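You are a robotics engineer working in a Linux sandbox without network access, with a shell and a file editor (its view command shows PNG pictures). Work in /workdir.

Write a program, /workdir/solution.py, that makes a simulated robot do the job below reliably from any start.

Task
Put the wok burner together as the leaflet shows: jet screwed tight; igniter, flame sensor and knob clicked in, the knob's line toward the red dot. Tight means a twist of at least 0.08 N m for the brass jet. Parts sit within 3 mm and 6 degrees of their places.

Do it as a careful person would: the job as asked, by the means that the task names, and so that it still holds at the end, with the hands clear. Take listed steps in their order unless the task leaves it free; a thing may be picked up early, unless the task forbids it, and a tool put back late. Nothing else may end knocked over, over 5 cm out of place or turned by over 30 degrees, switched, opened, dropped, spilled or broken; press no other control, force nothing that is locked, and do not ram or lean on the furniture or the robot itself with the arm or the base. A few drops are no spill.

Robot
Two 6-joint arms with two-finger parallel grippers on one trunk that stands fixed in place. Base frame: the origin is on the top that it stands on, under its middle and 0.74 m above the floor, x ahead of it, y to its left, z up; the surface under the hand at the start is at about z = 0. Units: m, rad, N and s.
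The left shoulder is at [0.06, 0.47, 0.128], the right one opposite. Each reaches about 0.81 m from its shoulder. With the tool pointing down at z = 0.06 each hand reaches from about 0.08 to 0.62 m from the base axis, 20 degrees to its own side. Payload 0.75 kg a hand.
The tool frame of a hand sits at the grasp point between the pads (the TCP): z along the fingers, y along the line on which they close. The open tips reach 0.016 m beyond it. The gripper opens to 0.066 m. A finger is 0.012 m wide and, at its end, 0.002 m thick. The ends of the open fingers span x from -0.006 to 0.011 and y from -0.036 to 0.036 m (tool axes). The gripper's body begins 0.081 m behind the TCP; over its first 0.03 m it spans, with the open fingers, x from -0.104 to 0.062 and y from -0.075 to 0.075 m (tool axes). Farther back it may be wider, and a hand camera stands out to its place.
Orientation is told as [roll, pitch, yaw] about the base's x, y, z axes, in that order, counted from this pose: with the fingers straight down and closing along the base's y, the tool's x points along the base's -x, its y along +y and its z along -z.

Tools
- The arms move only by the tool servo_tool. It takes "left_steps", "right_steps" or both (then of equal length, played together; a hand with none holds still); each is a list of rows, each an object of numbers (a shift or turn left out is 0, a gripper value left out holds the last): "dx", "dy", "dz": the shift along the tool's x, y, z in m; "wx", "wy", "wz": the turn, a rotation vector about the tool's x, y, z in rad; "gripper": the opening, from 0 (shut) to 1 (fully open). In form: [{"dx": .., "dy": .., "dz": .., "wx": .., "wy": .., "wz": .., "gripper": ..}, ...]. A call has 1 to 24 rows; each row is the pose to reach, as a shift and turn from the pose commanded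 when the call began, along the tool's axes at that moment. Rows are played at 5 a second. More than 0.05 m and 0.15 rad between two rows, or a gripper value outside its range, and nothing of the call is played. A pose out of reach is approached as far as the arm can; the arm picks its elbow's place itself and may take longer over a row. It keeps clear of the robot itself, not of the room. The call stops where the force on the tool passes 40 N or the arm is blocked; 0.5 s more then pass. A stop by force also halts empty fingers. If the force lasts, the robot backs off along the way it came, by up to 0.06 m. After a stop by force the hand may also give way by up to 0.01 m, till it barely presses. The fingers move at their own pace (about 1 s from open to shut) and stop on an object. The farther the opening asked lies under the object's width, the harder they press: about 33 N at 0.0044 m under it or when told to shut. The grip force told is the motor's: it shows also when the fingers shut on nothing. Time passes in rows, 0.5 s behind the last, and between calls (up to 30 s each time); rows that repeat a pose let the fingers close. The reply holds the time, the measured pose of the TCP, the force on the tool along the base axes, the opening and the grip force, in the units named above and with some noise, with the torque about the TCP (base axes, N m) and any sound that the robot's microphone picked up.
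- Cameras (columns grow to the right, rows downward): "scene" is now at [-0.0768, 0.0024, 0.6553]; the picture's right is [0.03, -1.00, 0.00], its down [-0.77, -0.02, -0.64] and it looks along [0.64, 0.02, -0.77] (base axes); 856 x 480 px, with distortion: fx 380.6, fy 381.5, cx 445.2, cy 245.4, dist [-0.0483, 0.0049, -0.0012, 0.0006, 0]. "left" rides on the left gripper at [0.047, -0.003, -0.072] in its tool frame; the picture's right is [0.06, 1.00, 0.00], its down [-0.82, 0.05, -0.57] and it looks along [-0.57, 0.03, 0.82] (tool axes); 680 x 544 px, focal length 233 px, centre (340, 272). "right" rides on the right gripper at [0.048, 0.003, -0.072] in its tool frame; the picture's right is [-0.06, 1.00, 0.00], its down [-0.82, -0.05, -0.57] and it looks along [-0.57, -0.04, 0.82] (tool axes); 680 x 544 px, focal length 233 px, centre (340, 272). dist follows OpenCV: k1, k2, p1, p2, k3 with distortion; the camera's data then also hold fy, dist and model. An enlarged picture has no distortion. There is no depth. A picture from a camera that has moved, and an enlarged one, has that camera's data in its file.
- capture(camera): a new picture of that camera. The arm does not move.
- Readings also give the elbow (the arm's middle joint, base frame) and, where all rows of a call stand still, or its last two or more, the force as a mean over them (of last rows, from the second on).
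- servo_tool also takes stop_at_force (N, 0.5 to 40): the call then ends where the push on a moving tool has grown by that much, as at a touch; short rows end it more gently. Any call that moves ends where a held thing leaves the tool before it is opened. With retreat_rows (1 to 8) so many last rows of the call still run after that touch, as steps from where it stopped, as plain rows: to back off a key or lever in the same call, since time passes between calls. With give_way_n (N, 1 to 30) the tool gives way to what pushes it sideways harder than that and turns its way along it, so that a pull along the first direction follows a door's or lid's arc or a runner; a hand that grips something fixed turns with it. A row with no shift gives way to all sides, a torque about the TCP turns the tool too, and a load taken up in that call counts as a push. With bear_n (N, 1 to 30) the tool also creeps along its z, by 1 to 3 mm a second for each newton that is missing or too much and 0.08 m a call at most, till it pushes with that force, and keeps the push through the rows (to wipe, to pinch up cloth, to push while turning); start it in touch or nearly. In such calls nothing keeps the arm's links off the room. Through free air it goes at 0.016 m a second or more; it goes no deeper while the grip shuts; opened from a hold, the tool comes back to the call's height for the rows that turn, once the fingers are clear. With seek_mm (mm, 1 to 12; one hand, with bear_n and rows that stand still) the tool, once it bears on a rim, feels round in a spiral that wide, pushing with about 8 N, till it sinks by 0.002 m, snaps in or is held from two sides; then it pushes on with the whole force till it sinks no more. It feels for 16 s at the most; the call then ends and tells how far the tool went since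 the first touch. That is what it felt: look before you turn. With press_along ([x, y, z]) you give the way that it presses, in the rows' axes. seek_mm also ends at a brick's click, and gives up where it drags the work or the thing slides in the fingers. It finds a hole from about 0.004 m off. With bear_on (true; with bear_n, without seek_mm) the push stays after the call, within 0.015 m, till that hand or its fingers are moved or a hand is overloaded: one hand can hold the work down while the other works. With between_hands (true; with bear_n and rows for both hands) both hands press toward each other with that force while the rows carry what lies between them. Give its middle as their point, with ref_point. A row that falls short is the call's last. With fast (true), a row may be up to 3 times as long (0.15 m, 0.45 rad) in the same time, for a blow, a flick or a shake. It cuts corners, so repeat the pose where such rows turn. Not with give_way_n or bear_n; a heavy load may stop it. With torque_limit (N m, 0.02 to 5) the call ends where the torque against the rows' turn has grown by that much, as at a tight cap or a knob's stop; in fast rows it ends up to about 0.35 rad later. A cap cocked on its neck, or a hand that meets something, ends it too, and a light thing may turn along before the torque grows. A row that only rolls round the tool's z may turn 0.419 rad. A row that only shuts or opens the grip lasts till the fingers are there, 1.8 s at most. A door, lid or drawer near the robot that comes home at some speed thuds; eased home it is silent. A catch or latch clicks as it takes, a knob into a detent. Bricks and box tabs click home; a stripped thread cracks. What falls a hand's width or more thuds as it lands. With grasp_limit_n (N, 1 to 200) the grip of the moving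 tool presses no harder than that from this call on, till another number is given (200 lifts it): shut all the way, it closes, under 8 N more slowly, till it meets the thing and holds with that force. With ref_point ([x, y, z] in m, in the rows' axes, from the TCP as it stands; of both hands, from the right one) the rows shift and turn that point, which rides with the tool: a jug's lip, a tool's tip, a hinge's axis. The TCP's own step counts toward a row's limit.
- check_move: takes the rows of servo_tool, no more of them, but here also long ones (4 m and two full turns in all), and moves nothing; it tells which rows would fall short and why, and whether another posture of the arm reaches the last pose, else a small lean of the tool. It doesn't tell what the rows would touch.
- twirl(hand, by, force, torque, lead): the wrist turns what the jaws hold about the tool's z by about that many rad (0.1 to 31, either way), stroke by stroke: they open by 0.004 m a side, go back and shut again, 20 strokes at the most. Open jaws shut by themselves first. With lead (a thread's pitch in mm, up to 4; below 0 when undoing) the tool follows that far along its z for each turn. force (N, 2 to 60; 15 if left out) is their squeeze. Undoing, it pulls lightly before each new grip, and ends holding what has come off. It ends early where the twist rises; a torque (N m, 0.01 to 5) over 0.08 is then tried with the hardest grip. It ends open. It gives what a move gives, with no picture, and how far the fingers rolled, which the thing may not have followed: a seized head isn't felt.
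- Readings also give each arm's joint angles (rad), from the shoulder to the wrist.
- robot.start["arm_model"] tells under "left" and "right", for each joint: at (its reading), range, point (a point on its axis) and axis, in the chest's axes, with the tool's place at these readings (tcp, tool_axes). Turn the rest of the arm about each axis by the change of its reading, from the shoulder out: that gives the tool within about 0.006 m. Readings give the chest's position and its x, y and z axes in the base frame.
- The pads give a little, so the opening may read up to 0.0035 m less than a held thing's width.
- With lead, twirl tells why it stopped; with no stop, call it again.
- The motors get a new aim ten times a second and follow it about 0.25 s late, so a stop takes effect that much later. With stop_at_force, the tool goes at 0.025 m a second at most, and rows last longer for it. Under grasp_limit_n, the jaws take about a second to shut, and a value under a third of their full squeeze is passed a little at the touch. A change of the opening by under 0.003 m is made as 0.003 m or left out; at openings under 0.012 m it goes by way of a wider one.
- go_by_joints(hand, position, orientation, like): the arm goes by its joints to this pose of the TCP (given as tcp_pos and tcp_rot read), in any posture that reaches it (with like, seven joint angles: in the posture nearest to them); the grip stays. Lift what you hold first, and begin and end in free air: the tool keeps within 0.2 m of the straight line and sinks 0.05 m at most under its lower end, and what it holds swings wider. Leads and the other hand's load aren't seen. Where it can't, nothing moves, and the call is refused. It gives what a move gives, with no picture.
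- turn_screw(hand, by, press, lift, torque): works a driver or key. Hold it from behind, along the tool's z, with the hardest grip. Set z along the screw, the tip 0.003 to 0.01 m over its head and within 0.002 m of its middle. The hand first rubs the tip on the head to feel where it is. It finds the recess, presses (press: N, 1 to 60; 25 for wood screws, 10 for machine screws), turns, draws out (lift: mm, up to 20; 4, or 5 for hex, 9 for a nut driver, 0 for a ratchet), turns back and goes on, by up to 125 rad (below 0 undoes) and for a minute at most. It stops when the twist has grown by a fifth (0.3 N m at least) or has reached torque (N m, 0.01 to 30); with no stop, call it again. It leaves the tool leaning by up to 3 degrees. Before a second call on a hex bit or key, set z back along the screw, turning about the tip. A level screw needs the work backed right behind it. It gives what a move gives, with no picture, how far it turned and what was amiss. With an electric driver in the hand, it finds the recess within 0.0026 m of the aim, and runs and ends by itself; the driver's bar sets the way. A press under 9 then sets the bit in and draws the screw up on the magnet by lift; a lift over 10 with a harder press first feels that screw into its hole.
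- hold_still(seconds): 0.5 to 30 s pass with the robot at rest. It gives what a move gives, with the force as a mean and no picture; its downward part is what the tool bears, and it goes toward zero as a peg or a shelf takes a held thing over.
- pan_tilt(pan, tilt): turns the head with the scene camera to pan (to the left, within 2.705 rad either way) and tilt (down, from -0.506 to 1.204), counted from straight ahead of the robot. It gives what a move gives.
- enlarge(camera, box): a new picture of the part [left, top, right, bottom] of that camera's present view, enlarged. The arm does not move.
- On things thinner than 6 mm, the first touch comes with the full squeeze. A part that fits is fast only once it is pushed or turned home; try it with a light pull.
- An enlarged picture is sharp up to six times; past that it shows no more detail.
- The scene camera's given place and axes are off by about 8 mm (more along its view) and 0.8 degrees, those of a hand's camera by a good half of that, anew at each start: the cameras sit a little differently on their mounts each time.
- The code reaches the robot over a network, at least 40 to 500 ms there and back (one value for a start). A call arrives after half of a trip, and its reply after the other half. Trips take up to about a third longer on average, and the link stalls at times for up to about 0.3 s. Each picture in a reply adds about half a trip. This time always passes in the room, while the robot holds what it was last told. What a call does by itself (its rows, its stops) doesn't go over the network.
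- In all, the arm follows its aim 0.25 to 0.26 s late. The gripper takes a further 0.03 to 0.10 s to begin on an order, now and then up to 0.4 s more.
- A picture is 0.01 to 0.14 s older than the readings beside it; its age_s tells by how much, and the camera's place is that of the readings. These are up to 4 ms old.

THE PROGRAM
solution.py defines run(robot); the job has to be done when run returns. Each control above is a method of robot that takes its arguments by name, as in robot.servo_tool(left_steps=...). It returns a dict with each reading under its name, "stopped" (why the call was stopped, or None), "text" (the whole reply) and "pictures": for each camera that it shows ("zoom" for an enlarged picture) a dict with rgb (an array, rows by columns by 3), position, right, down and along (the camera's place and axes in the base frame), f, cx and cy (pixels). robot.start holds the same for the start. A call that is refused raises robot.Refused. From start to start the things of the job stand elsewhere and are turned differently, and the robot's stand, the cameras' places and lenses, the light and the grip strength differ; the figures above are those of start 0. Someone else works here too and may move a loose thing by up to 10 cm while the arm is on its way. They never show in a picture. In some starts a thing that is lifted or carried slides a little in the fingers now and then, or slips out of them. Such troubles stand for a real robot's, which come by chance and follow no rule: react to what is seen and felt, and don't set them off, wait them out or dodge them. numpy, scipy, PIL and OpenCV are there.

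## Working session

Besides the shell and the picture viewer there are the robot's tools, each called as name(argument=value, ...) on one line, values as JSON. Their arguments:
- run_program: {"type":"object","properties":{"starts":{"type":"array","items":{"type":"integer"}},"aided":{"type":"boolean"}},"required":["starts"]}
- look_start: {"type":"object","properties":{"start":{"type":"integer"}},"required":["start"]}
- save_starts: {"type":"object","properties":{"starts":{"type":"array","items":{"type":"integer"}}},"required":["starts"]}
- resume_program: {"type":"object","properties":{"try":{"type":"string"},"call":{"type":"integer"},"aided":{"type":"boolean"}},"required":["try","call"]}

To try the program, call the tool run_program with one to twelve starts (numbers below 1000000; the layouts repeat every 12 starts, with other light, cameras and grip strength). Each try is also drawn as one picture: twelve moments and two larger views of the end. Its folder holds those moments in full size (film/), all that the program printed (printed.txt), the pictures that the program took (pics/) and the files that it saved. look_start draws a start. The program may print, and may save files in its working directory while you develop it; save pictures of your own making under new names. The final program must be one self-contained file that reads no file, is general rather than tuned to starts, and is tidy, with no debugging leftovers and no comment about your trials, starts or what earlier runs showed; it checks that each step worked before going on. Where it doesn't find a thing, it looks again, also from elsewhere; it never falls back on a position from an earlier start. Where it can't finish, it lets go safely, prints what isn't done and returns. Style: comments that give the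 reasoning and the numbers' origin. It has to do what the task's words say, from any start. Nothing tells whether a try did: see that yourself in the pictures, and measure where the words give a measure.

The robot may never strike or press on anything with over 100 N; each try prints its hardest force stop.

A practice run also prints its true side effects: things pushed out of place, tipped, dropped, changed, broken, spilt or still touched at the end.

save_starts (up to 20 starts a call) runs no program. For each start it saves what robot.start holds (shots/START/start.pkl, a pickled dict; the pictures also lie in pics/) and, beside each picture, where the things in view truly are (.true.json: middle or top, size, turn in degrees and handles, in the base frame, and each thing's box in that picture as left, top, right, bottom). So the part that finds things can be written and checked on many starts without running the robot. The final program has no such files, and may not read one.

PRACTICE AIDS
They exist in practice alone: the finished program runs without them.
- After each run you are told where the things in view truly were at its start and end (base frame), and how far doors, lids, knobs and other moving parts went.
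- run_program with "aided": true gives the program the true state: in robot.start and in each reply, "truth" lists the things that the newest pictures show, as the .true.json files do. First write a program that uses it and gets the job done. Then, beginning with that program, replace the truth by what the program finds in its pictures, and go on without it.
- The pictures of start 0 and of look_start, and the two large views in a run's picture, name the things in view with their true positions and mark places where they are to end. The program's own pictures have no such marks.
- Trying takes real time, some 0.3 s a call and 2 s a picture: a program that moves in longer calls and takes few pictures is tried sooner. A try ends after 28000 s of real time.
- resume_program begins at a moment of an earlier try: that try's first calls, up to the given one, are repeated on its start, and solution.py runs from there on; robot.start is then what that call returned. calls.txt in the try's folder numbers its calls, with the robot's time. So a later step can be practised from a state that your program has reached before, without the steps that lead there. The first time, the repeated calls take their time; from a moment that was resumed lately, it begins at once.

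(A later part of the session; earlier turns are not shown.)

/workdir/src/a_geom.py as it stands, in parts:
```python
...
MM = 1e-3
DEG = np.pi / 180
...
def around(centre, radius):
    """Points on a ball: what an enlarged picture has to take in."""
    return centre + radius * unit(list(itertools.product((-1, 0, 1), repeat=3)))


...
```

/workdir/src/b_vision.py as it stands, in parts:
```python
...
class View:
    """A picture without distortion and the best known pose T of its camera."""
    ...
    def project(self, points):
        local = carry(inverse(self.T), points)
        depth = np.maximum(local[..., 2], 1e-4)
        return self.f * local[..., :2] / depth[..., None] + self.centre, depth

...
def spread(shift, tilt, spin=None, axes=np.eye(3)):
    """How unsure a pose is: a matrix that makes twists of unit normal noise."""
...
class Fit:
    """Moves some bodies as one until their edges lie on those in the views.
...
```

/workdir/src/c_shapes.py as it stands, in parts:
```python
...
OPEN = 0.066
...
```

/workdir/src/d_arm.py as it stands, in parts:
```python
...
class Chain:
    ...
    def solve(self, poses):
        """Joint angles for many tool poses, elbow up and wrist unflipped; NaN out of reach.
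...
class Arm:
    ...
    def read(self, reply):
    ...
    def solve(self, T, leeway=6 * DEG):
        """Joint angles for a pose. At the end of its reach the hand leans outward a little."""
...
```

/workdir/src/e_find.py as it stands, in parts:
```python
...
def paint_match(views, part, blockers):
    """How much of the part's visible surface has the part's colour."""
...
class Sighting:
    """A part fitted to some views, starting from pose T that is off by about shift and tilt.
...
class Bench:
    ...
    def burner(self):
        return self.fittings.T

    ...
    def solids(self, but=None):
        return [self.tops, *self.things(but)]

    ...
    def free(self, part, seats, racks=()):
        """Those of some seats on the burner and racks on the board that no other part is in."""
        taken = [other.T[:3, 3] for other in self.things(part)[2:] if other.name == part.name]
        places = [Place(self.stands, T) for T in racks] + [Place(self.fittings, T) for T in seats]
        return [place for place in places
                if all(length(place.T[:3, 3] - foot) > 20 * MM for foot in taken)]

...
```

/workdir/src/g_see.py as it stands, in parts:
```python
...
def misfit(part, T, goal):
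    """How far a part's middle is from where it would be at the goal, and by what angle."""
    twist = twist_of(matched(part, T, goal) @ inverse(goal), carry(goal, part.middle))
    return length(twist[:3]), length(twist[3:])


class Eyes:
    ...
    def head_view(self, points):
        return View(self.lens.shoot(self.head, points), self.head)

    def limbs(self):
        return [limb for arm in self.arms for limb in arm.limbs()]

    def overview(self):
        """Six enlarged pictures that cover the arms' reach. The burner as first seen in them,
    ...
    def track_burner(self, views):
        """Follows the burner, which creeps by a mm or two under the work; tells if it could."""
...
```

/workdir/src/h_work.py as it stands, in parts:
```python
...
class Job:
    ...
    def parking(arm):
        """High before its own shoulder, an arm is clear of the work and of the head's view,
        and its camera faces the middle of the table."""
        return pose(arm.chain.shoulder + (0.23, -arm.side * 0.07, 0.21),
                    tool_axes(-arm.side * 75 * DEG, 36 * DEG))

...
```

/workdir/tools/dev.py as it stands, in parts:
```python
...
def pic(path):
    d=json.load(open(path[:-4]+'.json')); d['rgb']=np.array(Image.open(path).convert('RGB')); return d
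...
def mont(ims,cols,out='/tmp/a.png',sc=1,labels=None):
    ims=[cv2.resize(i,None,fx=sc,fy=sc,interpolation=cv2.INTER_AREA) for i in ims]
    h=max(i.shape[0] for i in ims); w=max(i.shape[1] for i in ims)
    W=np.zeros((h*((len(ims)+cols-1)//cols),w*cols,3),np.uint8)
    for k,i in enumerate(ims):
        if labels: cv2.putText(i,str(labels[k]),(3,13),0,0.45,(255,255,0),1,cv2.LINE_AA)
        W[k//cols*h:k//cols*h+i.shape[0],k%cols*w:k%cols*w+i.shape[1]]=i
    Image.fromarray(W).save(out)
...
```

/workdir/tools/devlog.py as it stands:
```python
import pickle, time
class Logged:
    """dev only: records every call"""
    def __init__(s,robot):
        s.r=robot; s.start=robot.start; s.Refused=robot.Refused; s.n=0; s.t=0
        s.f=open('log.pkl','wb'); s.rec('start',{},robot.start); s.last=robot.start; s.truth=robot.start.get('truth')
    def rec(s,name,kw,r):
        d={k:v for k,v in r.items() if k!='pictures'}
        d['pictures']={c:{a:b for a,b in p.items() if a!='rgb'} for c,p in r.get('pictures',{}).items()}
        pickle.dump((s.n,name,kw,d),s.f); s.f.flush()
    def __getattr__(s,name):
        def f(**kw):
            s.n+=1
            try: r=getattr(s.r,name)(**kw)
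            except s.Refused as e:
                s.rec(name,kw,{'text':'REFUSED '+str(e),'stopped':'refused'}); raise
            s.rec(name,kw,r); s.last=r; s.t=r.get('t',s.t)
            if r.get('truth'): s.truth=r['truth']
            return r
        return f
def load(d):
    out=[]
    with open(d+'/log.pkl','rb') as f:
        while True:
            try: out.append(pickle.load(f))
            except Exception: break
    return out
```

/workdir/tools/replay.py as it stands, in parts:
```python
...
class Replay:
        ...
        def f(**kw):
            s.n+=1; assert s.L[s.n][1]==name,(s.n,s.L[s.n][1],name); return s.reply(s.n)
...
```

run_program(starts=[216,217,218,219,220,221,222,223,224,225,226,227])

```text
start 216: the program ran to its end; ended at 1104 s after 1094 calls; force stops 0; side effects: none; picture: runs/053_start216/film.png
truly, at the start (base frame, m): grey mixing tube middle [0.274, 0.262, 0.016], turned -40.0 degrees; grey burner head middle [0.428, 0.256, 0.014], turned -93.0 degrees; large brass flame ring middle [0.423, 0.433, 0.009], turned 141.0 degrees; black cover ring middle [0.249, 0.425, 0.009], turned 109.0 degrees; small brass crown middle [0.303, -0.154, 0.012], turned -93.0 degrees; black centre disc middle [0.299, -0.239, 0.009], turned -93.0 degrees; black pan support arm middle [0.433, -0.15, 0.042], turned -3.0 degrees; black pan support arm middle [0.431, -0.21, 0.042], turned -3.0 degrees; black pan support arm middle [0.428, -0.27, 0.042], turned -3.0 degrees; black pan support arm middle [0.425, -0.33, 0.042], turned -3.0 degrees; green bezel middle [0.3, -0.329, 0.013], turned -93.0 degrees; brass jet middle [0.201, -0.178, 0.011], turned -89.0 degrees; white igniter middle [0.247, -0.155, 0.009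], turned -96.0 degrees; copper flame sensor middle [0.18, -0.39, 0.0], turned -96.0 degrees; black control knob middle [0.135, -0.27, 0.002], turned 133.0 degrees; steel burner base middle [0.347, 0.044, 0.035], turned -93.0 degrees
truly, at the end (base frame, m): grey mixing tube middle [0.359, 0.045, 0.061], turned -71.0 degrees; grey burner head middle [0.359, 0.044, 0.078], turned -94.0 degrees; large brass flame ring middle [0.359, 0.045, 0.086], turned 110.0 degrees; black cover ring middle [0.359, 0.045, 0.093], turned 90.0 degrees; small brass crown middle [0.358, 0.045, 0.089], turned -117.0 degrees; black centre disc middle [0.358, 0.045, 0.098], turned -89.0 degrees; black pan support arm middle [0.297, -0.011, 0.087], turned -139.0 degrees; black pan support arm middle [0.414, -0.018, 0.087], turned -48.0 degrees; black pan support arm middle [0.421, 0.1, 0.087], turned 41.0 degrees; black pan support arm middle [0.303, 0.107, 0.087], turned 132.0 degrees; green bezel middle [0.244, 0.052, 0.05], turned -41.0 degrees; white igniter middle [0.363, 0.114, 0.07], turned 53.0 degrees; copper flame sensor middle [0.355, -0.024, 0.07], turned 87.0 degrees; black control knob middle [0.244, 0.052, 0.064], turned -93.0 degrees
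the pan support has slipped out of the left hand; trying again
The wok burner is put together.

start 217: the program ran to its end; ended at 1210 s after 1319 calls; force stops 0; side effects: none; picture: runs/053_start217/film.png
truly, at the start (base frame, m): grey mixing tube middle [0.161, 0.212, 0.012], turned 65.0 degrees; grey burner head middle [0.421, 0.197, 0.016], turned -88.0 degrees; large brass flame ring middle [0.371, 0.375, 0.01], turned 107.0 degrees; black cover ring middle [0.222, 0.336, 0.01], turned 82.0 degrees; small brass crown middle [0.334, -0.199, 0.013], turned 172.0 degrees; black centre disc middle [0.371, -0.3, 0.011], turned 41.0 degrees; black pan support arm middle [0.462, -0.207, 0.043], turned 2.0 degrees; black pan support arm middle [0.464, -0.267, 0.043], turned 2.0 degrees; black pan support arm middle [0.466, -0.327, 0.043], turned 2.0 degrees; black pan support arm middle [0.469, -0.387, 0.043], turned 2.0 degrees; green bezel middle [0.344, -0.397, 0.014], turned -88.0 degrees; brass jet middle [0.164, -0.091, 0.0], turned -74.0 degrees; white igniter middle [0.327, -0.443, 0.01], turned 12.0 degrees; copper flame sensor middle [0.18, -0.323, -0.002], turned 136.0 degrees; black control knob middle [0.268, -0.467, 0.01], turned 96.0 degrees; steel burner base middle [0.359, -0.021, 0.036], turned -88.0 degrees
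truly, at the end (base frame, m): grey mixing tube middle [0.372, -0.021, 0.062], turned -146.0 degrees; grey burner head middle [0.372, -0.021, 0.08], turned 32.0 degrees; large brass flame ring middle [0.372, -0.021, 0.087], turned -43.0 degrees; black cover ring middle [0.372, -0.021, 0.094], turned 130.0 degrees; small brass crown middle [0.372, -0.021, 0.09], turned -149.0 degrees; black centre disc middle [0.372, -0.021, 0.099], turned -133.0 degrees; black pan support arm middle [0.315, -0.081, 0.088], turned -133.0 degrees; black pan support arm middle [0.432, -0.077, 0.088], turned -43.0 degrees; black pan support arm middle [0.428, 0.041, 0.088], turned 47.0 degrees; black pan support arm middle [0.31, 0.036, 0.088], turned 137.0 degrees; green bezel middle [0.257, -0.025, 0.051], turned -73.0 degrees; white igniter middle [0.369, 0.048, 0.072], turned -51.0 degrees; copper flame sensor middle [0.374, -0.089, 0.072], turned -72.0 degrees; black control knob middle [0.256, -0.025, 0.066], turned -89.0 degrees
the flame sensor does not go in; trying again
the flame sensor has shifted too far in the fingers; trying again
the flame sensor has shifted too far in the fingers; trying again
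the right arm refused: it found no way there; nothing moved; trying again
The wok burner is put together.

start 218: the program ran to its end; ended at 1646 s after 1232 calls; force stops 0; side effects: none; picture: runs/053_start218/film.png
truly, at the start (base frame, m): grey mixing tube middle [0.267, 0.302, 0.024], turned 159.0 degrees; grey burner head middle [0.425, 0.302, 0.023], turned -89.0 degrees; large brass flame ring middle [0.489, 0.467, 0.018], turned -153.0 degrees; black cover ring middle [0.266, 0.454, 0.017], turned -52.0 degrees; small brass crown middle [0.329, -0.115, 0.02], turned -89.0 degrees; black centre disc middle [0.348, -0.189, 0.018], turned -51.0 degrees; black pan support arm middle [0.459, -0.102, 0.05], turned 1.0 degrees; black pan support arm middle [0.46, -0.162, 0.05], turned 1.0 degrees; black pan support arm middle [0.462, -0.222, 0.05], turned 1.0 degrees; black pan support arm middle [0.463, -0.282, 0.05], turned 1.0 degrees; green bezel middle [0.338, -0.29, 0.022], turned -89.0 degrees; brass jet middle [0.155, -0.137, 0.008], turned 17.0 degrees; white igniter middle [0.17, -0.135, 0.005], turned 0.0 degrees; copper flame sensor middle [0.175, -0.347, 0.005], turned 48.0 degrees; black control knob middle [0.206, -0.276, 0.022], turned 116.0 degrees; steel burner base middle [0.36, 0.086, 0.043], turned -89.0 degrees
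truly, at the end (base frame, m): grey mixing tube middle [0.372, 0.086, 0.069], turned 127.0 degrees; grey burner head middle [0.372, 0.086, 0.087], turned -88.0 degrees; large brass flame ring middle [0.372, 0.086, 0.095], turned -131.0 degrees; black cover ring middle [0.373, 0.086, 0.101], turned -102.0 degrees; small brass crown middle [0.372, 0.086, 0.097], turned 156.0 degrees; black centre disc middle [0.372, 0.087, 0.106], turned -81.0 degrees; black pan support arm middle [0.314, 0.026, 0.095], turned -134.0 degrees; black pan support arm middle [0.432, 0.029, 0.095], turned -44.0 degrees; black pan support arm middle [0.429, 0.146, 0.095], turned 46.0 degrees; black pan support arm middle [0.312, 0.144, 0.095], turned 136.0 degrees; green bezel middle [0.257, 0.084, 0.059], turned 110.0 degrees; white igniter middle [0.371, 0.155, 0.079], turned -111.0 degrees; copper flame sensor middle [0.374, 0.017, 0.079], turned -77.0 degrees; black control knob middle [0.257, 0.084, 0.073], turned -88.0 degrees
The wok burner is put together.

start 219: the program ran to its end; ended at 1336 s after 1223 calls; force stops 0; side effects: none; picture: runs/053_start219/film.png
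truly, at the start (base frame, m): grey mixing tube middle [0.125, 0.181, 0.009], turned -59.0 degrees; grey burner head middle [0.389, 0.187, 0.019], turned -161.0 degrees; large brass flame ring middle [0.373, 0.344, 0.014], turned -2.0 degrees; black cover ring middle [0.171, 0.301, 0.014], turned 17.0 degrees; small brass crown middle [0.52, -0.441, 0.017], turned 125.0 degrees; black centre disc middle [0.374, -0.334, 0.014], turned -151.0 degrees; black pan support arm middle [0.457, -0.207, 0.047], turned 5.0 degrees; black pan support arm middle [0.462, -0.267, 0.047], turned 5.0 degrees; black pan support arm middle [0.467, -0.327, 0.047], turned 5.0 degrees; black pan support arm middle [0.472, -0.387, 0.047], turned 5.0 degrees; green bezel middle [0.348, -0.403, 0.018], turned -85.0 degrees; brass jet middle [0.161, -0.27, 0.004], turned -174.0 degrees; white igniter middle [0.2, -0.22, 0.014], turned -46.0 degrees; copper flame sensor middle [0.304, -0.418, 0.015], turned -177.0 degrees; black control knob middle [0.273, -0.328, 0.019], turned -160.0 degrees; steel burner base middle [0.345, -0.026, 0.04], turned -85.0 degrees
truly, at the end (base frame, m): grey mixing tube middle [0.357, -0.025, 0.066], turned 107.0 degrees; grey burner head middle [0.357, -0.025, 0.083], turned 35.0 degrees; large brass flame ring middle [0.357, -0.025, 0.091], turned -168.0 degrees; black cover ring middle [0.357, -0.026, 0.098], turned 93.0 degrees; small brass crown middle [0.357, -0.025, 0.094], turned 70.0 degrees; black centre disc middle [0.358, -0.025, 0.103], turned -120.0 degrees; black pan support arm middle [0.304, -0.089, 0.092], turned -130.0 degrees; black pan support arm middle [0.42, -0.078, 0.091], turned -40.0 degrees; black pan support arm middle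 [0.41, 0.038, 0.091], turned 50.0 degrees; black pan support arm middle [0.293, 0.028, 0.092], turned 140.0 degrees; green bezel middle [0.243, -0.035, 0.055], turned -57.0 degrees; brass jet middle [0.357, -0.025, 0.065], turned 86.0 degrees; white igniter middle [0.351, 0.043, 0.075], turned -95.0 degrees; copper flame sensor middle [0.363, -0.094, 0.075], turned -61.0 degrees; black control knob middle [0.243, -0.035, 0.069], turned -84.0 degrees
the igniter does not go in; trying again
the igniter does not go in; trying again
the igniter has shifted too far in the fingers; trying again
The wok burner is put together.

start 220: the program ran to its end; ended at 1591 s after 1611 calls; force stops 0; side effects: none; picture: runs/053_start220/film.png
truly, at the start (base frame, m): grey mixing tube middle [0.252, 0.313, 0.016], turned 97.0 degrees; grey burner head middle [0.473, 0.225, 0.015], turned -97.0 degrees; large brass flame ring middle [0.59, 0.39, 0.008], turned 46.0 degrees; black cover ring middle [0.355, 0.432, 0.009], turned -103.0 degrees; small brass crown middle [0.3, -0.42, 0.007], turned 40.0 degrees; black centre disc middle [0.309, -0.259, 0.01], turned -97.0 degrees; black pan support arm middle [0.449, -0.18, 0.042], turned -7.0 degrees; black pan support arm middle [0.442, -0.24, 0.042], turned -7.0 degrees; black pan support arm middle [0.435, -0.3, 0.042], turned -7.0 degrees; black pan support arm middle [0.427, -0.359, 0.042], turned -7.0 degrees; green bezel middle [0.303, -0.349, 0.014], turned -97.0 degrees; brass jet middle [0.264, -0.214, 0.012], turned -154.0 degrees; white igniter middle [0.208, -0.139, 0.009], turned -3.0 degrees; copper flame sensor middle [0.186, -0.249, 0.009], turned 55.0 degrees; black control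 knob middle [0.139, -0.349, 0.002], turned 35.0 degrees; steel burner base middle [0.377, 0.02, 0.035], turned -97.0 degrees
truly, at the end (base frame, m): grey mixing tube middle [0.389, 0.018, 0.061], turned 173.0 degrees; grey burner head middle [0.388, 0.018, 0.079], turned -56.0 degrees; large brass flame ring middle [0.388, 0.019, 0.087], turned 65.0 degrees; black cover ring middle [0.356, -0.013, 0.097], turned -106.0 degrees; small brass crown middle [0.388, 0.019, 0.089], turned 169.0 degrees; black centre disc middle [0.388, 0.019, 0.098], turned -80.0 degrees; black pan support arm middle [0.324, -0.034, 0.088], turned -142.0 degrees; black pan support arm middle [0.44, -0.047, 0.087], turned -51.0 degrees; black pan support arm middle [0.455, 0.07, 0.087], turned 38.0 degrees; black pan support arm middle [0.338, 0.084, 0.087], turned 128.0 degrees; green bezel middle [0.275, 0.032, 0.051], turned -85.0 degrees; white igniter middle [0.398, 0.087, 0.071], turned -110.0 degrees; copper flame sensor middle [0.381, -0.05, 0.071], turned -90.0 degrees; black control knob middle [0.275, 0.032, 0.065], turned -97.0 degrees
the mixing tube has slipped out of the left hand; trying again
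the cover ring has left its seat
the right hand does not reach [ 0.357 -0.024  0.11 ]; trying again
the right hand does not reach [ 0.357 -0.024  0.122]; trying again
the right hand does not reach [ 0.357 -0.024  0.122]; trying again
the right hand does not reach [ 0.371 -0.032  0.123]; trying again
the right fingers do not get around the cover ring; trying again
the cover ring is not to be seen at the left hand; trying again
the cover ring has shifted too far in the fingers; trying again
the cover ring has slipped out of the left hand; trying again
the right hand meets something on its way to the cover ring; trying again
the right hand meets something on its way to the cover ring; trying again
the right hand meets something on its way to the cover ring; trying again
the right hand meets something on its way to the cover ring; trying again
the right hand meets something on its way to the cover ring; trying again
the right hand meets something on its way to the cover ring; trying again
the right hand meets something on its way to the cover ring; trying again
the right hand meets something on its way to the cover ring; trying again
the right hand meets something on its way to the cover ring; trying again
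the cover ring is still not in its seat; coming back to it
the right hand meets something on its way to the cover ring; trying again
the right hand meets something on its way to the cover ring; trying again
the right hand meets something on its way to the cover ring; trying again
the right hand meets something on its way to the cover ring; trying again
the right hand meets something on its way to the cover ring; trying again
the right hand meets something on its way to the cover ring; trying again
the right hand meets something on its way to the cover ring; trying again
the right hand meets something on its way to the cover ring; trying again
the right hand meets something on its way to the cover ring; trying again
the right hand meets something on its way to the cover ring; trying again
the right hand meets something on its way to the cover ring; trying again
the right hand meets something on its way to the cover ring; trying again
the cover ring is still not in its seat; coming back to it
Stopped: the cover ring could not be fitted. Not done: cover ring

start 221: the program ran to its end; ended at 1357 s after 1253 calls; force stops 0; side effects: none; picture: runs/053_start221/film.png
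truly, at the start (base frame, m): grey mixing tube middle [0.237, 0.244, 0.016], turned 160.0 degrees; grey burner head middle [0.507, 0.25, 0.015], turned -84.0 degrees; large brass flame ring middle [0.456, 0.452, 0.01], turned -3.0 degrees; black cover ring middle [0.244, 0.378, 0.009], turned -12.0 degrees; small brass crown middle [0.336, -0.152, 0.012], turned -92.0 degrees; black centre disc middle [0.346, -0.259, 0.01], turned 132.0 degrees; black pan support arm middle [0.466, -0.148, 0.042], turned -2.0 degrees; black pan support arm middle [0.463, -0.208, 0.042], turned -2.0 degrees; black pan support arm middle [0.461, -0.268, 0.042], turned -2.0 degrees; black pan support arm middle [0.458, -0.328, 0.042], turned -2.0 degrees; green bezel middle [0.333, -0.327, 0.014], turned -92.0 degrees; brass jet middle [0.188, -0.072, 0.0], turned 153.0 degrees; white igniter middle [0.166, -0.148, -0.003], turned 30.0 degrees; copper flame sensor middle [0.184, -0.387, -0.003], turned -14.0 degrees; black control knob middle [0.144, -0.329, 0.002], turned 5.0 degrees; steel burner base middle [0.378, 0.046, 0.035], turned -92.0 degrees
truly, at the end (base frame, m): grey mixing tube middle [0.391, 0.046, 0.061], turned -137.0 degrees; grey burner head middle [0.391, 0.046, 0.079], turned -92.0 degrees; large brass flame ring middle [0.391, 0.046, 0.087], turned -39.0 degrees; black cover ring middle [0.391, 0.046, 0.093], turned -19.0 degrees; small brass crown middle [0.391, 0.046, 0.089], turned -156.0 degrees; black centre disc middle [0.39, 0.046, 0.098], turned 117.0 degrees; black pan support arm middle [0.33, -0.011, 0.087], turned -137.0 degrees; black pan support arm middle [0.447, -0.015, 0.087], turned -47.0 degrees; black pan support arm middle [0.452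, 0.102, 0.087], turned 42.0 degrees; black pan support arm middle [0.335, 0.106, 0.087], turned 133.0 degrees; green bezel middle [0.276, 0.051, 0.051], turned -54.0 degrees; white igniter middle [0.394, 0.115, 0.071], turned -88.0 degrees; copper flame sensor middle [0.388, -0.023, 0.071], turned -102.0 degrees; black control knob middle [0.276, 0.05, 0.065], turned -93.0 degrees
the knob is not where it was seen; trying again
The wok burner is put together.

start 222: the program ran to its end; ended at 1624 s after 1384 calls; force stops 0; side effects: none; picture: runs/053_start222/film.png
truly, at the start (base frame, m): grey mixing tube middle [0.143, 0.23, 0.009], turned 108.0 degrees; grey burner head middle [0.343, 0.323, 0.02], turned -1.0 degrees; large brass flame ring middle [0.508, 0.477, 0.015], turned -125.0 degrees; black cover ring middle [0.306, 0.531, 0.014], turned -164.0 degrees; small brass crown middle [0.328, -0.102, 0.017], turned -89.0 degrees; black centre disc middle [0.379, -0.17, 0.015], turned 30.0 degrees; black pan support arm middle [0.457, -0.09, 0.047], turned 1.0 degrees; black pan support arm middle [0.458, -0.15, 0.047], turned 1.0 degrees; black pan support arm middle [0.459, -0.21, 0.047], turned 1.0 degrees; black pan support arm middle [0.46, -0.27, 0.047], turned 1.0 degrees; green bezel middle [0.335, -0.277, 0.019], turned -89.0 degrees; brass jet middle [0.178, 0.013, 0.005], turned -158.0 degrees; white igniter middle [0.276, -0.177, 0.014], turned -70.0 degrees; copper flame sensor middle [0.18, -0.233, 0.002], turned 129.0 degrees; black control knob middle [0.156, -0.321, 0.007], turned -116.0 degrees; steel burner base middle [0.359, 0.099, 0.04], turned -89.0 degrees
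truly, at the end (base frame, m): grey mixing tube middle [0.372, 0.099, 0.066], turned 155.0 degrees; grey burner head middle [0.372, 0.099, 0.084], turned 31.0 degrees; large brass flame ring middle [0.372, 0.099, 0.092], turned -142.0 degrees; black cover ring middle [0.372, 0.099, 0.098], turned 91.0 degrees; small brass crown middle [0.371, 0.098, 0.094], turned -124.0 degrees; black centre disc middle [0.371, 0.098, 0.104], turned 91.0 degrees; black pan support arm middle [0.314, 0.039, 0.092], turned -134.0 degrees; black pan support arm middle [0.431, 0.041, 0.092], turned -44.0 degrees; black pan support arm middle [0.429, 0.158, 0.092], turned 46.0 degrees; black pan support arm middle [0.312, 0.157, 0.092], turned 137.0 degrees; green bezel middle [0.256, 0.097, 0.056], turned -34.0 degrees; white igniter middle [0.37, 0.168, 0.076], turned -119.0 degrees; copper flame sensor middle [0.372, 0.03, 0.076], turned -118.0 degrees; black control knob middle [0.256, 0.097, 0.07], turned -89.0 degrees; steel burner base middle [0.359, 0.099, 0.04], turned -89.0 degrees
the jet has slipped out of the left hand; trying again
the jet is not where it was seen; looking on
the jet is not where it was seen; trying again
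the jet is nowhere to be seen; coming back to it
the jet seems to lie differently at each look; trying again
the jet seems to lie differently at each look; trying again
the centre disc is not where it was seen; trying again
the cover ring has left its seat
the pan support has slipped out of the right hand; trying again
The wok burner is put together.

start 223: the program ran to its end; ended at 1639 s after 1559 calls; force stops 0; side effects: none; picture: runs/053_start223/film.png
truly, at the start (base frame, m): grey mixing tube middle [0.174, 0.269, 0.012], turned -121.0 degrees; grey burner head middle [0.447, 0.259, 0.023], turned -96.0 degrees; large brass flame ring middle [0.475, 0.446, 0.017], turned 164.0 degrees; black cover ring middle [0.298, 0.418, 0.017], turned 139.0 degrees; small brass crown middle [0.352, -0.369, 0.02], turned 149.0 degrees; black centre disc middle [0.295, -0.168, 0.018], turned -172.0 degrees; black pan support arm middle [0.432, -0.147, 0.05], turned -6.0 degrees; black pan support arm middle [0.426, -0.206, 0.05], turned -6.0 degrees; black pan support arm middle [0.42, -0.266, 0.05], turned -6.0 degrees; black pan support arm middle [0.414, -0.326, 0.05], turned -6.0 degrees; green bezel middle [0.289, -0.319, 0.021], turned -96.0 degrees; brass jet middle [0.148, -0.121, 0.007], turned 115.0 degrees; white igniter middle [0.272, -0.229, 0.017], turned 5.0 degrees; copper flame sensor middle [0.174, -0.278, 0.017], turned 139.0 degrees; black control knob middle [0.134, -0.221, 0.01], turned 69.0 degrees; steel burner base middle [0.355, 0.052, 0.043], turned -96.0 degrees
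truly, at the end (base frame, m): grey mixing tube middle [0.368, 0.051, 0.069], turned 177.0 degrees; grey burner head middle [0.369, 0.051, 0.087], turned -94.0 degrees; large brass flame ring middle [0.368, 0.052, 0.094], turned -170.0 degrees; black cover ring middle [0.368, 0.052, 0.101], turned 107.0 degrees; small brass crown middle [0.369, 0.052, 0.097], turned 60.0 degrees; black centre disc middle [0.368, 0.052, 0.106], turned -18.0 degrees; black pan support arm middle [0.304, -0.002, 0.095], turned -141.0 degrees; black pan support arm middle [0.42, -0.013, 0.095], turned -51.0 degrees; black pan support arm middle [0.432, 0.103, 0.095], turned 39.0 degrees; black pan support arm middle [0.316, 0.115, 0.095], turned 130.0 degrees; green bezel middle [0.254, 0.063, 0.058], turned 114.0 degrees; white igniter middle [0.375, 0.119, 0.078], turned -107.0 degrees; copper flame sensor middle [0.361, -0.018, 0.078], turned -59.0 degrees; black control knob middle [0.253, 0.062, 0.073], turned -96.0 degrees
the centre disc does not go in; trying again
the centre disc does not go in; trying again
The wok burner is put together.

start 224: the program ran to its end; ended at 1302 s after 1106 calls; force stops 0; side effects: none; picture: runs/053_start224/film.png
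truly, at the start (base frame, m): grey mixing tube middle [0.143, 0.23, 0.004], turned 78.0 degrees; grey burner head middle [0.465, 0.279, 0.015], turned -6.0 degrees; large brass flame ring middle [0.528, 0.453, 0.008], turned 53.0 degrees; black cover ring middle [0.312, 0.399, 0.009], turned -65.0 degrees; small brass crown middle [0.333, -0.14, 0.012], turned -89.0 degrees; black centre disc middle [0.525, -0.379, 0.004], turned -67.0 degrees; black pan support arm middle [0.463, -0.128, 0.042], turned 1.0 degrees; black pan support arm middle [0.464, -0.188, 0.042], turned 1.0 degrees; black pan support arm middle [0.465, -0.248, 0.042], turned 1.0 degrees; black pan support arm middle [0.466, -0.308, 0.042], turned 1.0 degrees; green bezel middle [0.341, -0.315, 0.014], turned -89.0 degrees; brass jet middle [0.225, -0.184, 0.012], turned 39.0 degrees; white igniter middle [0.217, -0.121, 0.009], turned -41.0 degrees; copper flame sensor middle [0.158, -0.227, -0.003], turned 111.0 degrees; black control knob middle [0.178, -0.358, 0.002], turned -38.0 degrees; steel burner base middle [0.364, 0.061, 0.035], turned -89.0 degrees
truly, at the end (base frame, m): grey mixing tube middle [0.376, 0.062, 0.061], turned 128.0 degrees; grey burner head middle [0.376, 0.062, 0.079], turned -89.0 degrees; large brass flame ring middle [0.376, 0.062, 0.087], turned 11.0 degrees; black cover ring middle [0.376, 0.062, 0.093], turned -100.0 degrees; small brass crown middle [0.377, 0.063, 0.089], turned -152.0 degrees; black centre disc middle [0.377, 0.063, 0.099], turned 97.0 degrees; black pan support arm middle [0.318, 0.002, 0.087], turned -134.0 degrees; black pan support arm middle [0.436, 0.004, 0.087], turned -43.0 degrees; black pan support arm middle [0.434, 0.121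, 0.087], turned 46.0 degrees; black pan support arm middle [0.316, 0.119, 0.087], turned 137.0 degrees; green bezel middle [0.26, 0.06, 0.051], turned -43.0 degrees; white igniter middle [0.375, 0.13, 0.071], turned -100.0 degrees; copper flame sensor middle [0.377, -0.008, 0.071], turned -79.0 degrees; black control knob middle [0.261, 0.059, 0.065], turned -90.0 degrees
The wok burner is put together.

start 225: the program ran to its end; ended at 1058 s after 1037 calls; force stops 0; side effects: none; picture: runs/053_start225/film.png
truly, at the start (base frame, m): grey mixing tube middle [0.245, 0.158, 0.023], turned -122.0 degrees; grey burner head middle [0.441, 0.2, 0.022], turned -86.0 degrees; large brass flame ring middle [0.512, 0.383, 0.016], turned -59.0 degrees; black cover ring middle [0.225, 0.392, 0.016], turned 140.0 degrees; small brass crown middle [0.597, -0.366, 0.014], turned -174.0 degrees; black centre disc middle [0.413, -0.281, 0.017], turned 68.0 degrees; black pan support arm middle [0.495, -0.203, 0.049], turned 4.0 degrees; black pan support arm middle [0.499, -0.262, 0.049], turned 4.0 degrees; black pan support arm middle [0.504, -0.322, 0.049], turned 4.0 degrees; black pan support arm middle [0.508, -0.382, 0.049], turned 4.0 degrees; green bezel middle [0.384, -0.396, 0.02], turned -86.0 degrees; brass jet middle [0.238, -0.226, 0.018], turned 97.0 degrees; white igniter middle [0.185, -0.2, 0.004], turned 27.0 degrees; copper flame sensor middle [0.2, -0.401, 0.004], turned -142.0 degrees; black control knob middle [0.278, -0.457, 0.021], turned -72.0 degrees; steel burner base middle [0.386, -0.02, 0.042], turned -86.0 degrees
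truly, at the end (base frame, m): grey mixing tube middle [0.399, -0.019, 0.068], turned -49.0 degrees; grey burner head middle [0.4, -0.019, 0.086], turned -85.0 degrees; large brass flame ring middle [0.4, -0.018, 0.093], turned -86.0 degrees; black cover ring middle [0.4, -0.017, 0.1], turned -109.0 degrees; small brass crown middle [0.4, -0.018, 0.096], turned 168.0 degrees; black centre disc middle [0.4, -0.018, 0.105], turned 98.0 degrees; black pan support arm middle [0.345, -0.081, 0.094], turned -131.0 degrees; black pan support arm middle [0.462, -0.073, 0.094], turned -41.0 degrees; black pan support arm middle [0.453, 0.044, 0.093], turned 49.0 degrees; black pan support arm middle [0.336, 0.036, 0.094], turned 140.0 degrees; green bezel middle [0.284, -0.027, 0.057], turned -67.0 degrees; brass jet middle [0.399, -0.019, 0.067], turned 21.0 degrees; white igniter middle [0.394, 0.05, 0.077], turned -82.0 degrees; copper flame sensor middle [0.404, -0.088, 0.077], turned -37.0 degrees; black control knob middle [0.284, -0.027, 0.072], turned -86.0 degrees
the cover ring has slipped out of the left hand; trying again
The wok burner is put together.

start 226: the program ran to its end; ended at 1175 s after 1202 calls; force stops 0; side effects: none; picture: runs/053_start226/film.png
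truly, at the start (base frame, m): grey mixing tube middle [0.22, 0.256, 0.017], turned -13.0 degrees; grey burner head middle [0.449, 0.295, 0.015], turned -92.0 degrees; large brass flame ring middle [0.497, 0.463, 0.01], turned 180.0 degrees; black cover ring middle [0.336, 0.485, 0.01], turned 33.0 degrees; small brass crown middle [0.328, -0.116, 0.013], turned -92.0 degrees; black centre disc middle [0.366, -0.202, 0.01], turned 148.0 degrees; black pan support arm middle [0.458, -0.111, 0.043], turned -2.0 degrees; black pan support arm middle [0.456, -0.171, 0.043], turned -2.0 degrees; black pan support arm middle [0.454, -0.231, 0.043], turned -2.0 degrees; black pan support arm middle [0.451, -0.291, 0.043], turned -2.0 degrees; green bezel middle [0.326, -0.291, 0.014], turned -92.0 degrees; brass jet middle [0.16, -0.088, 0.0], turned -130.0 degrees; white igniter middle [0.179, -0.18, -0.002], turned -68.0 degrees; copper flame sensor middle [0.209, -0.363, -0.002], turned -47.0 degrees; black control knob middle [0.163, -0.311, 0.003], turned 105.0 degrees; steel burner base middle [0.37, 0.083, 0.036], turned -92.0 degrees
truly, at the end (base frame, m): grey mixing tube middle [0.383, 0.082, 0.062], turned 42.0 degrees; grey burner head middle [0.383, 0.082, 0.079], turned -92.0 degrees; large brass flame ring middle [0.383, 0.082, 0.087], turned 170.0 degrees; black cover ring middle [0.383, 0.082, 0.094], turned -36.0 degrees; small brass crown middle [0.383, 0.082, 0.09], turned -137.0 degrees; black centre disc middle [0.383, 0.082, 0.099], turned -58.0 degrees; black pan support arm middle [0.323, 0.026, 0.087], turned -137.0 degrees; black pan support arm middle [0.439, 0.021, 0.088], turned -47.0 degrees; black pan support arm middle [0.444,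 0.139, 0.088], turned 42.0 degrees; black pan support arm middle [0.327, 0.143, 0.088], turned 133.0 degrees; green bezel middle [0.268, 0.086, 0.051], turned 96.0 degrees; white igniter middle [0.386, 0.151, 0.071], turned 43.0 degrees; copper flame sensor middle [0.381, 0.013, 0.071], turned -85.0 degrees; black control knob middle [0.268, 0.086, 0.065], turned -92.0 degrees
the jet is not where it was seen; trying again
the flame ring has slipped out of the left hand; trying again
The wok burner is put together.

start 227: the program ran to its end; ended at 1276 s after 1162 calls; force stops 0; side effects: none; picture: runs/053_start227/film.png
truly, at the start (base frame, m): grey mixing tube middle [0.268, 0.142, 0.023], turned -45.0 degrees; grey burner head middle [0.389, 0.184, 0.022], turned -165.0 degrees; large brass flame ring middle [0.417, 0.337, 0.016], turned 180.0 degrees; black cover ring middle [0.265, 0.359, 0.016], turned 96.0 degrees; small brass crown middle [0.326, -0.237, 0.019], turned -86.0 degrees; black centre disc middle [0.561, -0.435, 0.007], turned 59.0 degrees; black pan support arm middle [0.455, -0.218, 0.049], turned 4.0 degrees; black pan support arm middle [0.459, -0.278, 0.049], turned 4.0 degrees; black pan support arm middle [0.463, -0.338, 0.049], turned 4.0 degrees; black pan support arm middle [0.467, -0.398, 0.049], turned 4.0 degrees; green bezel middle [0.343, -0.411, 0.02], turned -86.0 degrees; brass jet middle [0.205, -0.309, 0.018], turned 73.0 degrees; white igniter middle [0.212, -0.233, 0.016], turned -43.0 degrees; copper flame sensor middle [0.154, -0.372, 0.004], turned -178.0 degrees; black control knob middle [0.232, -0.47, 0.021], turned -76.0 degrees; steel burner base middle [0.346, -0.035, 0.042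], turned -86.0 degrees
truly, at the end (base frame, m): grey mixing tube middle [0.359, -0.034, 0.068], turned 96.0 degrees; grey burner head middle [0.358, -0.034, 0.086], turned 32.0 degrees; large brass flame ring middle [0.358, -0.034, 0.093], turned 11.0 degrees; black cover ring middle [0.359, -0.034, 0.1], turned -111.0 degrees; small brass crown middle [0.358, -0.034, 0.096], turned -54.0 degrees; black centre disc middle [0.358, -0.034, 0.105], turned 167.0 degrees; black pan support arm middle [0.304, -0.097, 0.094], turned -131.0 degrees; black pan support arm middle [0.421, -0.089, 0.094], turned -41.0 degrees; black pan support arm middle [0.413, 0.029, 0.094], turned 49.0 degrees; black pan support arm middle [0.296, 0.02, 0.094], turned 139.0 degrees; green bezel middle [0.244, -0.042, 0.057], turned -68.0 degrees; brass jet middle [0.359, -0.034, 0.067], turned 135.0 degrees; white igniter middle [0.354, 0.035, 0.077], turned -78.0 degrees; copper flame sensor middle [0.363, -0.103, 0.077], turned -86.0 degrees; black control knob middle [0.244, -0.042, 0.072], turned -85.0 degrees
the crown has slipped out of the right hand; trying again
The wok burner is put together.
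```

```bash
cd /workdir && head -3 runs/053_start220/calls.txt && head -5 runs/053_start220/printed.txt; ls runs/053_start220/pics | wc -l; ls runs/053_start220/pics | tail -3; cat runs/053_start220/pics/$(ls runs/053_start220/pics | grep json | sed -n 30p)
```

```text
1 2.4 s go_by_joints
2 4.9 s go_by_joints
3 6.0 s pan_tilt
the mixing tube has slipped out of the left hand; trying again
the cover ring has left its seat
the right hand does not reach [ 0.357 -0.024  0.11 ]; trying again
the right hand does not reach [ 0.357 -0.024  0.122]; trying again
the right hand does not reach [ 0.357 -0.024  0.122]; trying again
1558
985_zoom.png
986_zoom.json
986_zoom.png
{"position": [-0.0811, 0.0, 0.65], "right": [0.001, -1.0, 0.0], "down": [-0.8117, -0.0008, -0.584], "along": [0.584, 0.0006, -0.8117], "f": 1980.6, "cx": -175.2, "cy": -38.3, "age_s": 0.109}
```

View /workdir/runs/053_start220/film.png

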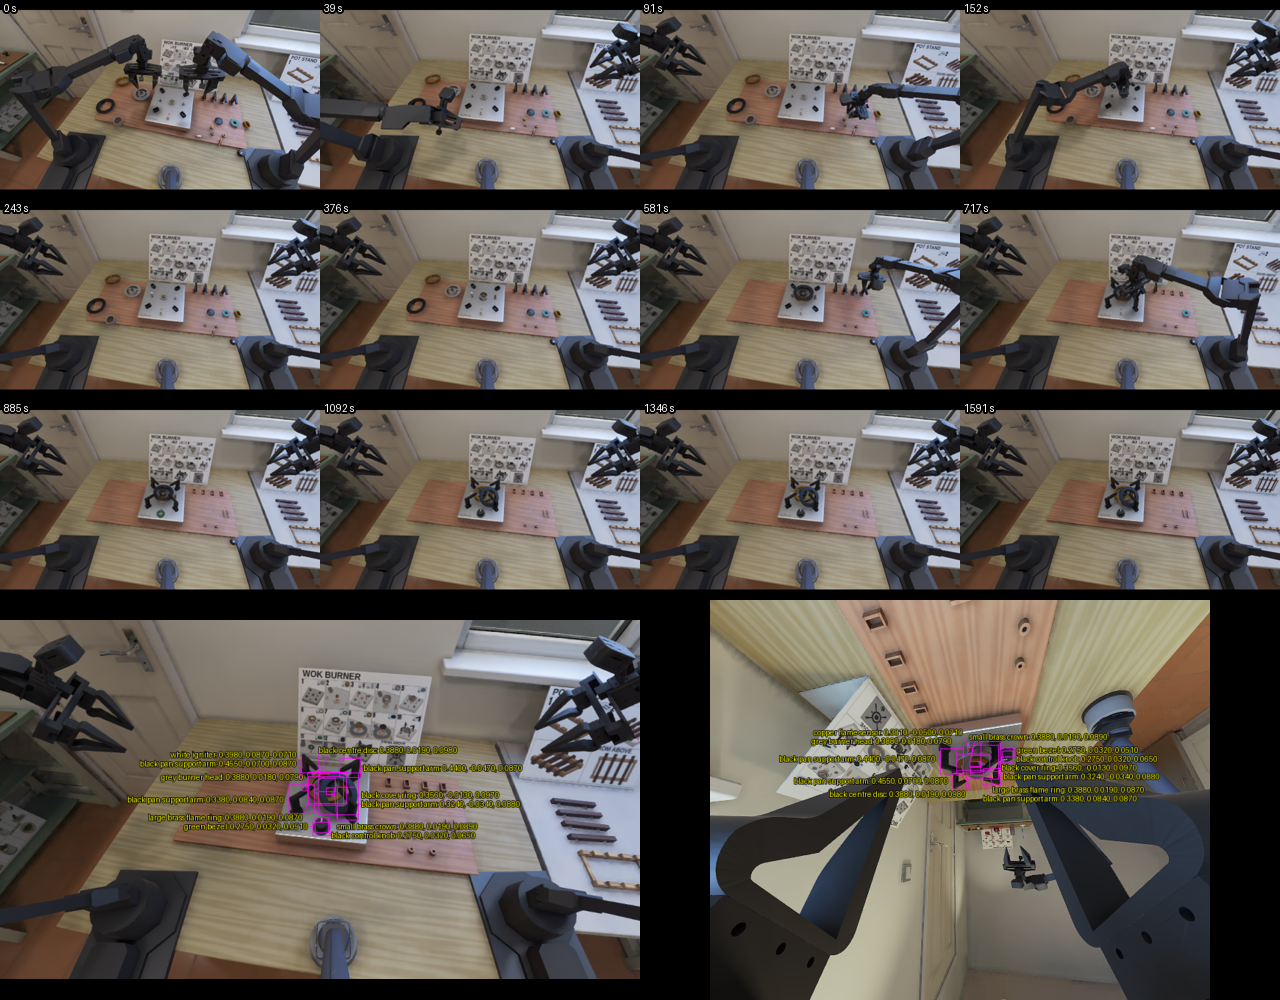

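```bash
cd /workdir && cat tools/review.py; cat > tools/revpics.py <<'EOF'
exec(open('/workdir/tools/dev.py').read())
def scene_pics(run):
    fs=sorted(glob.glob(f'/workdir/runs/{run}/pics/*_zoom.json'),key=lambda f:int(os.path.basename(f).split('_')[0]))
    return [(f[:-5]+'.png',j) for f in fs if (j:=json.load(open(f)))['position'][2]>.6]
if __name__=='__main__':
  for run in sys.argv[1:]:
    print(run,[(os.path.basename(f)[:-9],round(j['f'])) for f,j in scene_pics(run) if 1300<j['f']<1700 and abs(j['cx']-428)<400][:200])
EOF
python tools/revpics.py 053_start220 | cut -c1-3000
```

```text
exec(open('/workdir/tools/replay.py').read().split("if __name__")[0])
import collections
stats=collections.defaultdict(list)
for run in sys.argv[1:]:
    L,files,recs=runlog(run)
    for rec in [r for r in recs if r[2]=='install'][1:]:
        job,_,_=setup(run,rec[1],('install',))
        n=rec[0]+1
        while not(L[n][1]=='enlarge'): n+=1
        last=max(k for k in range(n) if L[k][3].get('left_tcp_pos'))
        for a in job.arms: a.read(L[last][3])
        D.robot.n=n-1; D.out=open('/dev/null','w')
        try: views=job.eyes.overview()
        except AssertionError as e: print('skip',run,n,e); continue
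        b=job.bench
        for part in b.parts:
            if part.seat is None: continue
            vs=[v for v in views if v.shows(part.centre)]
            bl=b.solids(part)+job.eyes.limbs()
            t=time.time()
            f=Fit(vs,[part.outline.at(part.T) if part.marks else part],bl,part.centre,spread(.5*MM,.7*DEG),0.7*MM,False)
            stats[part.name].append((f.support,f.count,run[-3:],n))
        VIEWS.clear()
    _cache.clear()
for k,v in stats.items():
    v=sorted(x for x in v if x[1]>0); print(k,len(v),'median %.2f'%np.median([x[0] for x in v]) if v else '',' '.join('%.2f/%d@%s:%d'%x for x in v[:9]))
pickle.dump(dict(stats),open('/tmp/review.pkl','wb'))
053_start220 [('190', 1448), ('257', 1448), ('321', 1448), ('388', 1448), ('435', 1448), ('479', 1448), ('526', 1448), ('574', 1448), ('621', 1448), ('709', 1448), ('765', 1448), ('874', 1448), ('929', 1448), ('980', 1448), ('1119', 1448), ('1428', 1448), ('1677', 1448)]
```

```bash
cd /workdir && cat > tools/t_review.py <<'EOF'
__name__='x'; exec(open('/workdir/tools/revpics.py').read())
START=pickle.load(open('/workdir/shots/0/start.pkl','rb'))
class Pics:
    def __init__(s,run):
        s.d=f'/workdir/runs/{run}/pics/'; s.start=dict(START,pictures={c:pic(s.d+f'000_{c}.png') for c in('scene','left','right')}); s.queue=[f for f,_ in scene_pics(run)]
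    def pan_tilt(s,**k): pass
    def capture(s,camera): return {'pictures':{'scene':pic(sorted(glob.glob(s.d+'00[1-9]_scene.png'))[-1])}}
    def enlarge(s,**k): return {'pictures':{'zoom':pic(s.queue.pop(0))}}
def reviews(run):
    """job and the review pictures"""
    R=Pics(run); job=Job(R)
    if run<'052': R.queue=R.queue[:6]+[R.queue[4]]+R.queue
    for a in job.arms: a.q=a.solve(job.parking(a)); a.gap=OPEN
    job.eyes.overview(); b=job.bench=job.eyes.bench; got=[]
    R.enlarge=lambda camera,box:(got.append(box),{'pictures':{'zoom':R.start['pictures']['scene']}})[1]
    job.eyes.head_view(around(b.burner[:3,3]+30*MM*Z,.12)); del R.enlarge
    f=R.start['pictures']['scene']['f']*R.start['pictures']['scene']['rgb'].shape[1]/(got[0][2]-got[0][0]); S=scene_pics(run); out=[]
    for k,(p,j) in enumerate(S):
        if k>12 and (k+1==len(S) or abs(S[k+1][1]['f']-S[0][1]['f'])<25 and abs(S[k+1][1]['cx']-S[0][1]['cx'])<60):
            v=View(dict(j,rgb=np.zeros((480,856,3),np.uint8)),job.eyes.head); px=v.project(around(b.burner[:3,3]+30*MM*Z,.12))[0]
            if abs(np.ptp(px[:,1])-Image.open(p).size[1])<12: out.append(p)
    return job,out
def stats(run):
    job,ps=reviews(run); b=job.bench; e=job.eyes; rows=[]
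    for k,(p,new) in enumerate(zip(ps,b.parts)):
        new.seat=b.free(new,new.seats)[0]; new.T=new.seat.T
        job.robot.queue=[p]; view=e.head_view(around(b.burner[:3,3],.1)); e.track_burner([view])
        for part in b.parts[:k+1]:
            bl=b.solids(part)+e.limbs()
            there=Fit([view],[part],bl,part.centre,spread(.5*MM,.7*DEG),.7*MM,search=False); other=Sighting([view],part,part.T,bl,3*MM,4*DEG)
            rows.append((run,os.path.basename(p)[:-9],k,part.name,there.support,there.count,other.support,misfit(part,other.T,part.T),paint_match([view],part,bl)))
    return len(ps),rows
if len(sys.argv)>1:
    import multiprocessing as mp
    cv2.setNumThreads(1); runs=[os.path.basename(d) for a in sys.argv[1:] for d in sorted(glob.glob('/workdir/runs/'+a))]
    res=[stats(r) for r in runs]; print([(r[-4:],n) for r,(n,_) in zip(runs,res)]); rows=sum((r for _,r in res),[]); pickle.dump(rows,open('/tmp/rev.pkl','wb'))
    for name in dict.fromkeys(r[3] for r in rows):
        rs=sorted((r for r in rows if r[3]==name and r[5]>80),key=lambda r:r[4]-max(.3,r[6]-.2))
        if rs: print(name,len(rs),'med %.2f'%np.median([r[4] for r in rs]),*['| %s:%s k%d %.2f/%d o%.2f p%.2f'%(r[0][9:],r[1],r[2],r[4],r[5],r[6],r[8]) for r in rs[:7]])
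EOF
nproc; time python tools/t_review.py '053_*' '052_*' '045_*' && python - <<'EOF'
exec(open('tools/dev.py').read())
mont([pic(f'runs/053_start220/pics/{n}_zoom.png')['rgb'][40:400,200:660].copy() for n in (874,929,980)],3)
EOF
```

```text
2
[('t216', 15), ('t217', 15), ('t218', 15), ('t219', 15), ('t220', 17), ('t221', 15), ('t222', 17), ('t223', 15), ('t224', 15), ('t225', 15), ('t226', 15), ('t227', 15), ('1209', 15), ('1216', 15), ('t206', 15), ('t215', 15), ('2423', 15), ('2447', 15), ('2495', 15), ('2531', 15), ('t204', 15), ('t205', 15), ('t206', 7), ('t207', 15), ('t208', 15), ('t209', 15), ('t210', 15), ('t211', 15), ('t212', 15), ('t213', 15), ('t214', 15), ('t215', 5)]
jet 128 med 0.60 | 222:239 k0 0.22/228 o0.45 p0.34 | 204:264 k1 0.58/228 o0.61 p0.56 | 2531:434 k3 0.69/203 o0.72 p0.48 | 2447:441 k3 0.70/203 o0.72 p0.61 | 215:808 k2 0.59/228 o0.61 p0.62 | 206:446 k2 0.60/228 o0.62 p0.60 | 206:195 k0 0.59/228 o0.61 p0.60
igniter 430 med 0.54 | 222:402 k1 0.01/137 o0.35 p0.54 | 214:1060 k11 0.42/123 o0.43 p0.12 | 214:1190 k13 0.42/123 o0.42 p0.12 | 214:972 k10 0.42/123 o0.42 p0.12 | 214:1315 k14 0.42/123 o0.42 p0.12 | 214:704 k7 0.43/146 o0.50 p0.09 | 214:757 k8 0.43/147 o0.48 p0.09
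flame sensor 398 med 0.58 | 222:480 k2 0.00/137 o0.23 p0.01 | 215:1540 k4 0.01/136 o0.33 p0.00 | 215:1173 k3 0.01/136 o0.31 p0.00 | 215:808 k2 0.02/136 o0.32 p0.00 | 1216:972 k12 0.52/139 o0.56 p0.36 | 1216:1012 k13 0.52/139 o0.56 p0.37 | 1216:703 k8 0.52/139 o0.56 p0.40
mixing tube 32 med 0.73 | 222:551 k3 0.03/341 o0.12 p0.41 | 215:1173 k3 0.03/390 o0.23 p0.28 | 227:422 k3 0.54/336 o0.54 p0.54 | 215:401 k3 0.56/336 o0.56 p0.56 | 204:477 k3 0.56/336 o0.55 p0.51 | 210:379 k3 0.58/336 o0.57 p0.57 | 212:399 k3 0.85/389 o0.84 p0.58
burner head 334 med 0.68 | 215:1540 k4 0.05/1096 o0.06 p0.20 | 222:590 k4 0.07/1089 o0.09 p0.41 | 206:772 k6 0.07/508 o0.14 p0.51 | 206:601 k4 0.08/1092 o0.09 p0.54 | 206:687 k5 0.10/792 o0.10 p0.51 | 220:1119 k14 0.47/253 o0.53 p0.34 | 222:911 k10 0.58/241 o0.61 p0.37
flame ring 31 med 0.81 | 206:687 k5 0.02/549 o0.11 p0.01 | 222:637 k5 0.32/550 o0.32 p0.00 | 211:504 k5 0.77/549 o0.79 p0.72 | 219:750 k5 0.80/516 o0.81 p0.51 | 216:594 k5 0.80/544 o0.81 p0.82 | 2495:525 k5 0.81/549 o0.81 p0.44 | 209:597 k5 0.81/549 o0.82 p0.78
cover ring 271 med 0.79 | 220:1119 k14 0.21/661 o0.79 p0.57 | 222:911 k10 0.24/696 o0.78 p0.63 | 206:772 k6 0.08/749 o0.10 p0.19 | 222:680 k6 0.28/749 o0.46 p0.09 | 225:794 k10 0.75/703 o0.75 p0.70 | 225:1031 k13 0.76/665 o0.77 p0.66 | 218:1296 k14 0.80/671 o0.80 p0.68
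crown 30 med 0.79 | 222:723 k7 0.17/369 o0.41 p0.01 | 219:852 k7 0.75/322 o0.75 p0.58 | 209:688 k7 0.79/378 o0.79 p0.59 | 227:643 k7 0.76/322 o0.76 p0.62 | 226:750 k7 0.78/322 o0.78 p0.38 | 207:556 k7 0.77/322 o0.77 p0.62 | 206:678 k7 0.80/322 o0.80 p0.65
centre disc 210 med 0.67 | 222:762 k8 0.28/304 o0.47 p0.15 | 227:1151 k13 0.55/304 o0.60 p0.60 | 2495:860 k13 0.61/304 o0.65 p0.46 | 227:1224 k14 0.57/304 o0.60 p0.60 | 227:1050 k11 0.59/304 o0.61 p0.60 | 206:1238 k14 0.64/304 o0.66 p0.73 | 2495:817 k12 0.63/304 o0.65 p0.46
pan support 540 med 0.71 | 222:963 k11 0.03/124 o0.16 p0.23 | 222:1063 k12 0.03/124 o0.16 p0.23 | 222:963 k11 0.04/120 o0.21 p0.29 | 222:911 k10 0.04/120 o0.19 p0.30 | 222:1063 k12 0.05/126 o0.13 p0.35 | 222:1151 k13 0.05/126 o0.13 p0.36 | 222:831 k9 0.05/126 o0.07 p0.35
bezel 30 med 0.89 | 222:1151 k13 0.08/102 o0.08 p0.13 | 207:878 k13 0.88/111 o0.89 p0.44 | 215:870 k13 0.90/102 o0.91 p0.57 | 219:1226 k13 0.88/115 o0.89 p0.45 | 205:976 k13 0.91/108 o0.92 p0.51 | 2423:1043 k13 0.92/102 o0.93 p0.35 | 1209:923 k13 0.88/125 o0.89 p0.52
knob 30 med 0.75 | 222:1233 k14 0.02/252 o0.08 p0.09 | 208:1076 k14 0.70/290 o0.74 p0.78 | 1216:1161 k14 0.74/294 o0.77 p0.82 | 225:1095 k14 0.69/272 o0.71 p0.77 | 209:1192 k14 0.73/280 o0.75 p0.78 | 220:1119 k14 0.72/280 o0.74 p0.78 | 204:1273 k14 0.75/249 o0.77 p0.77
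real	5m18.370s
user	5m8.240s
sys	0m2.940s
```

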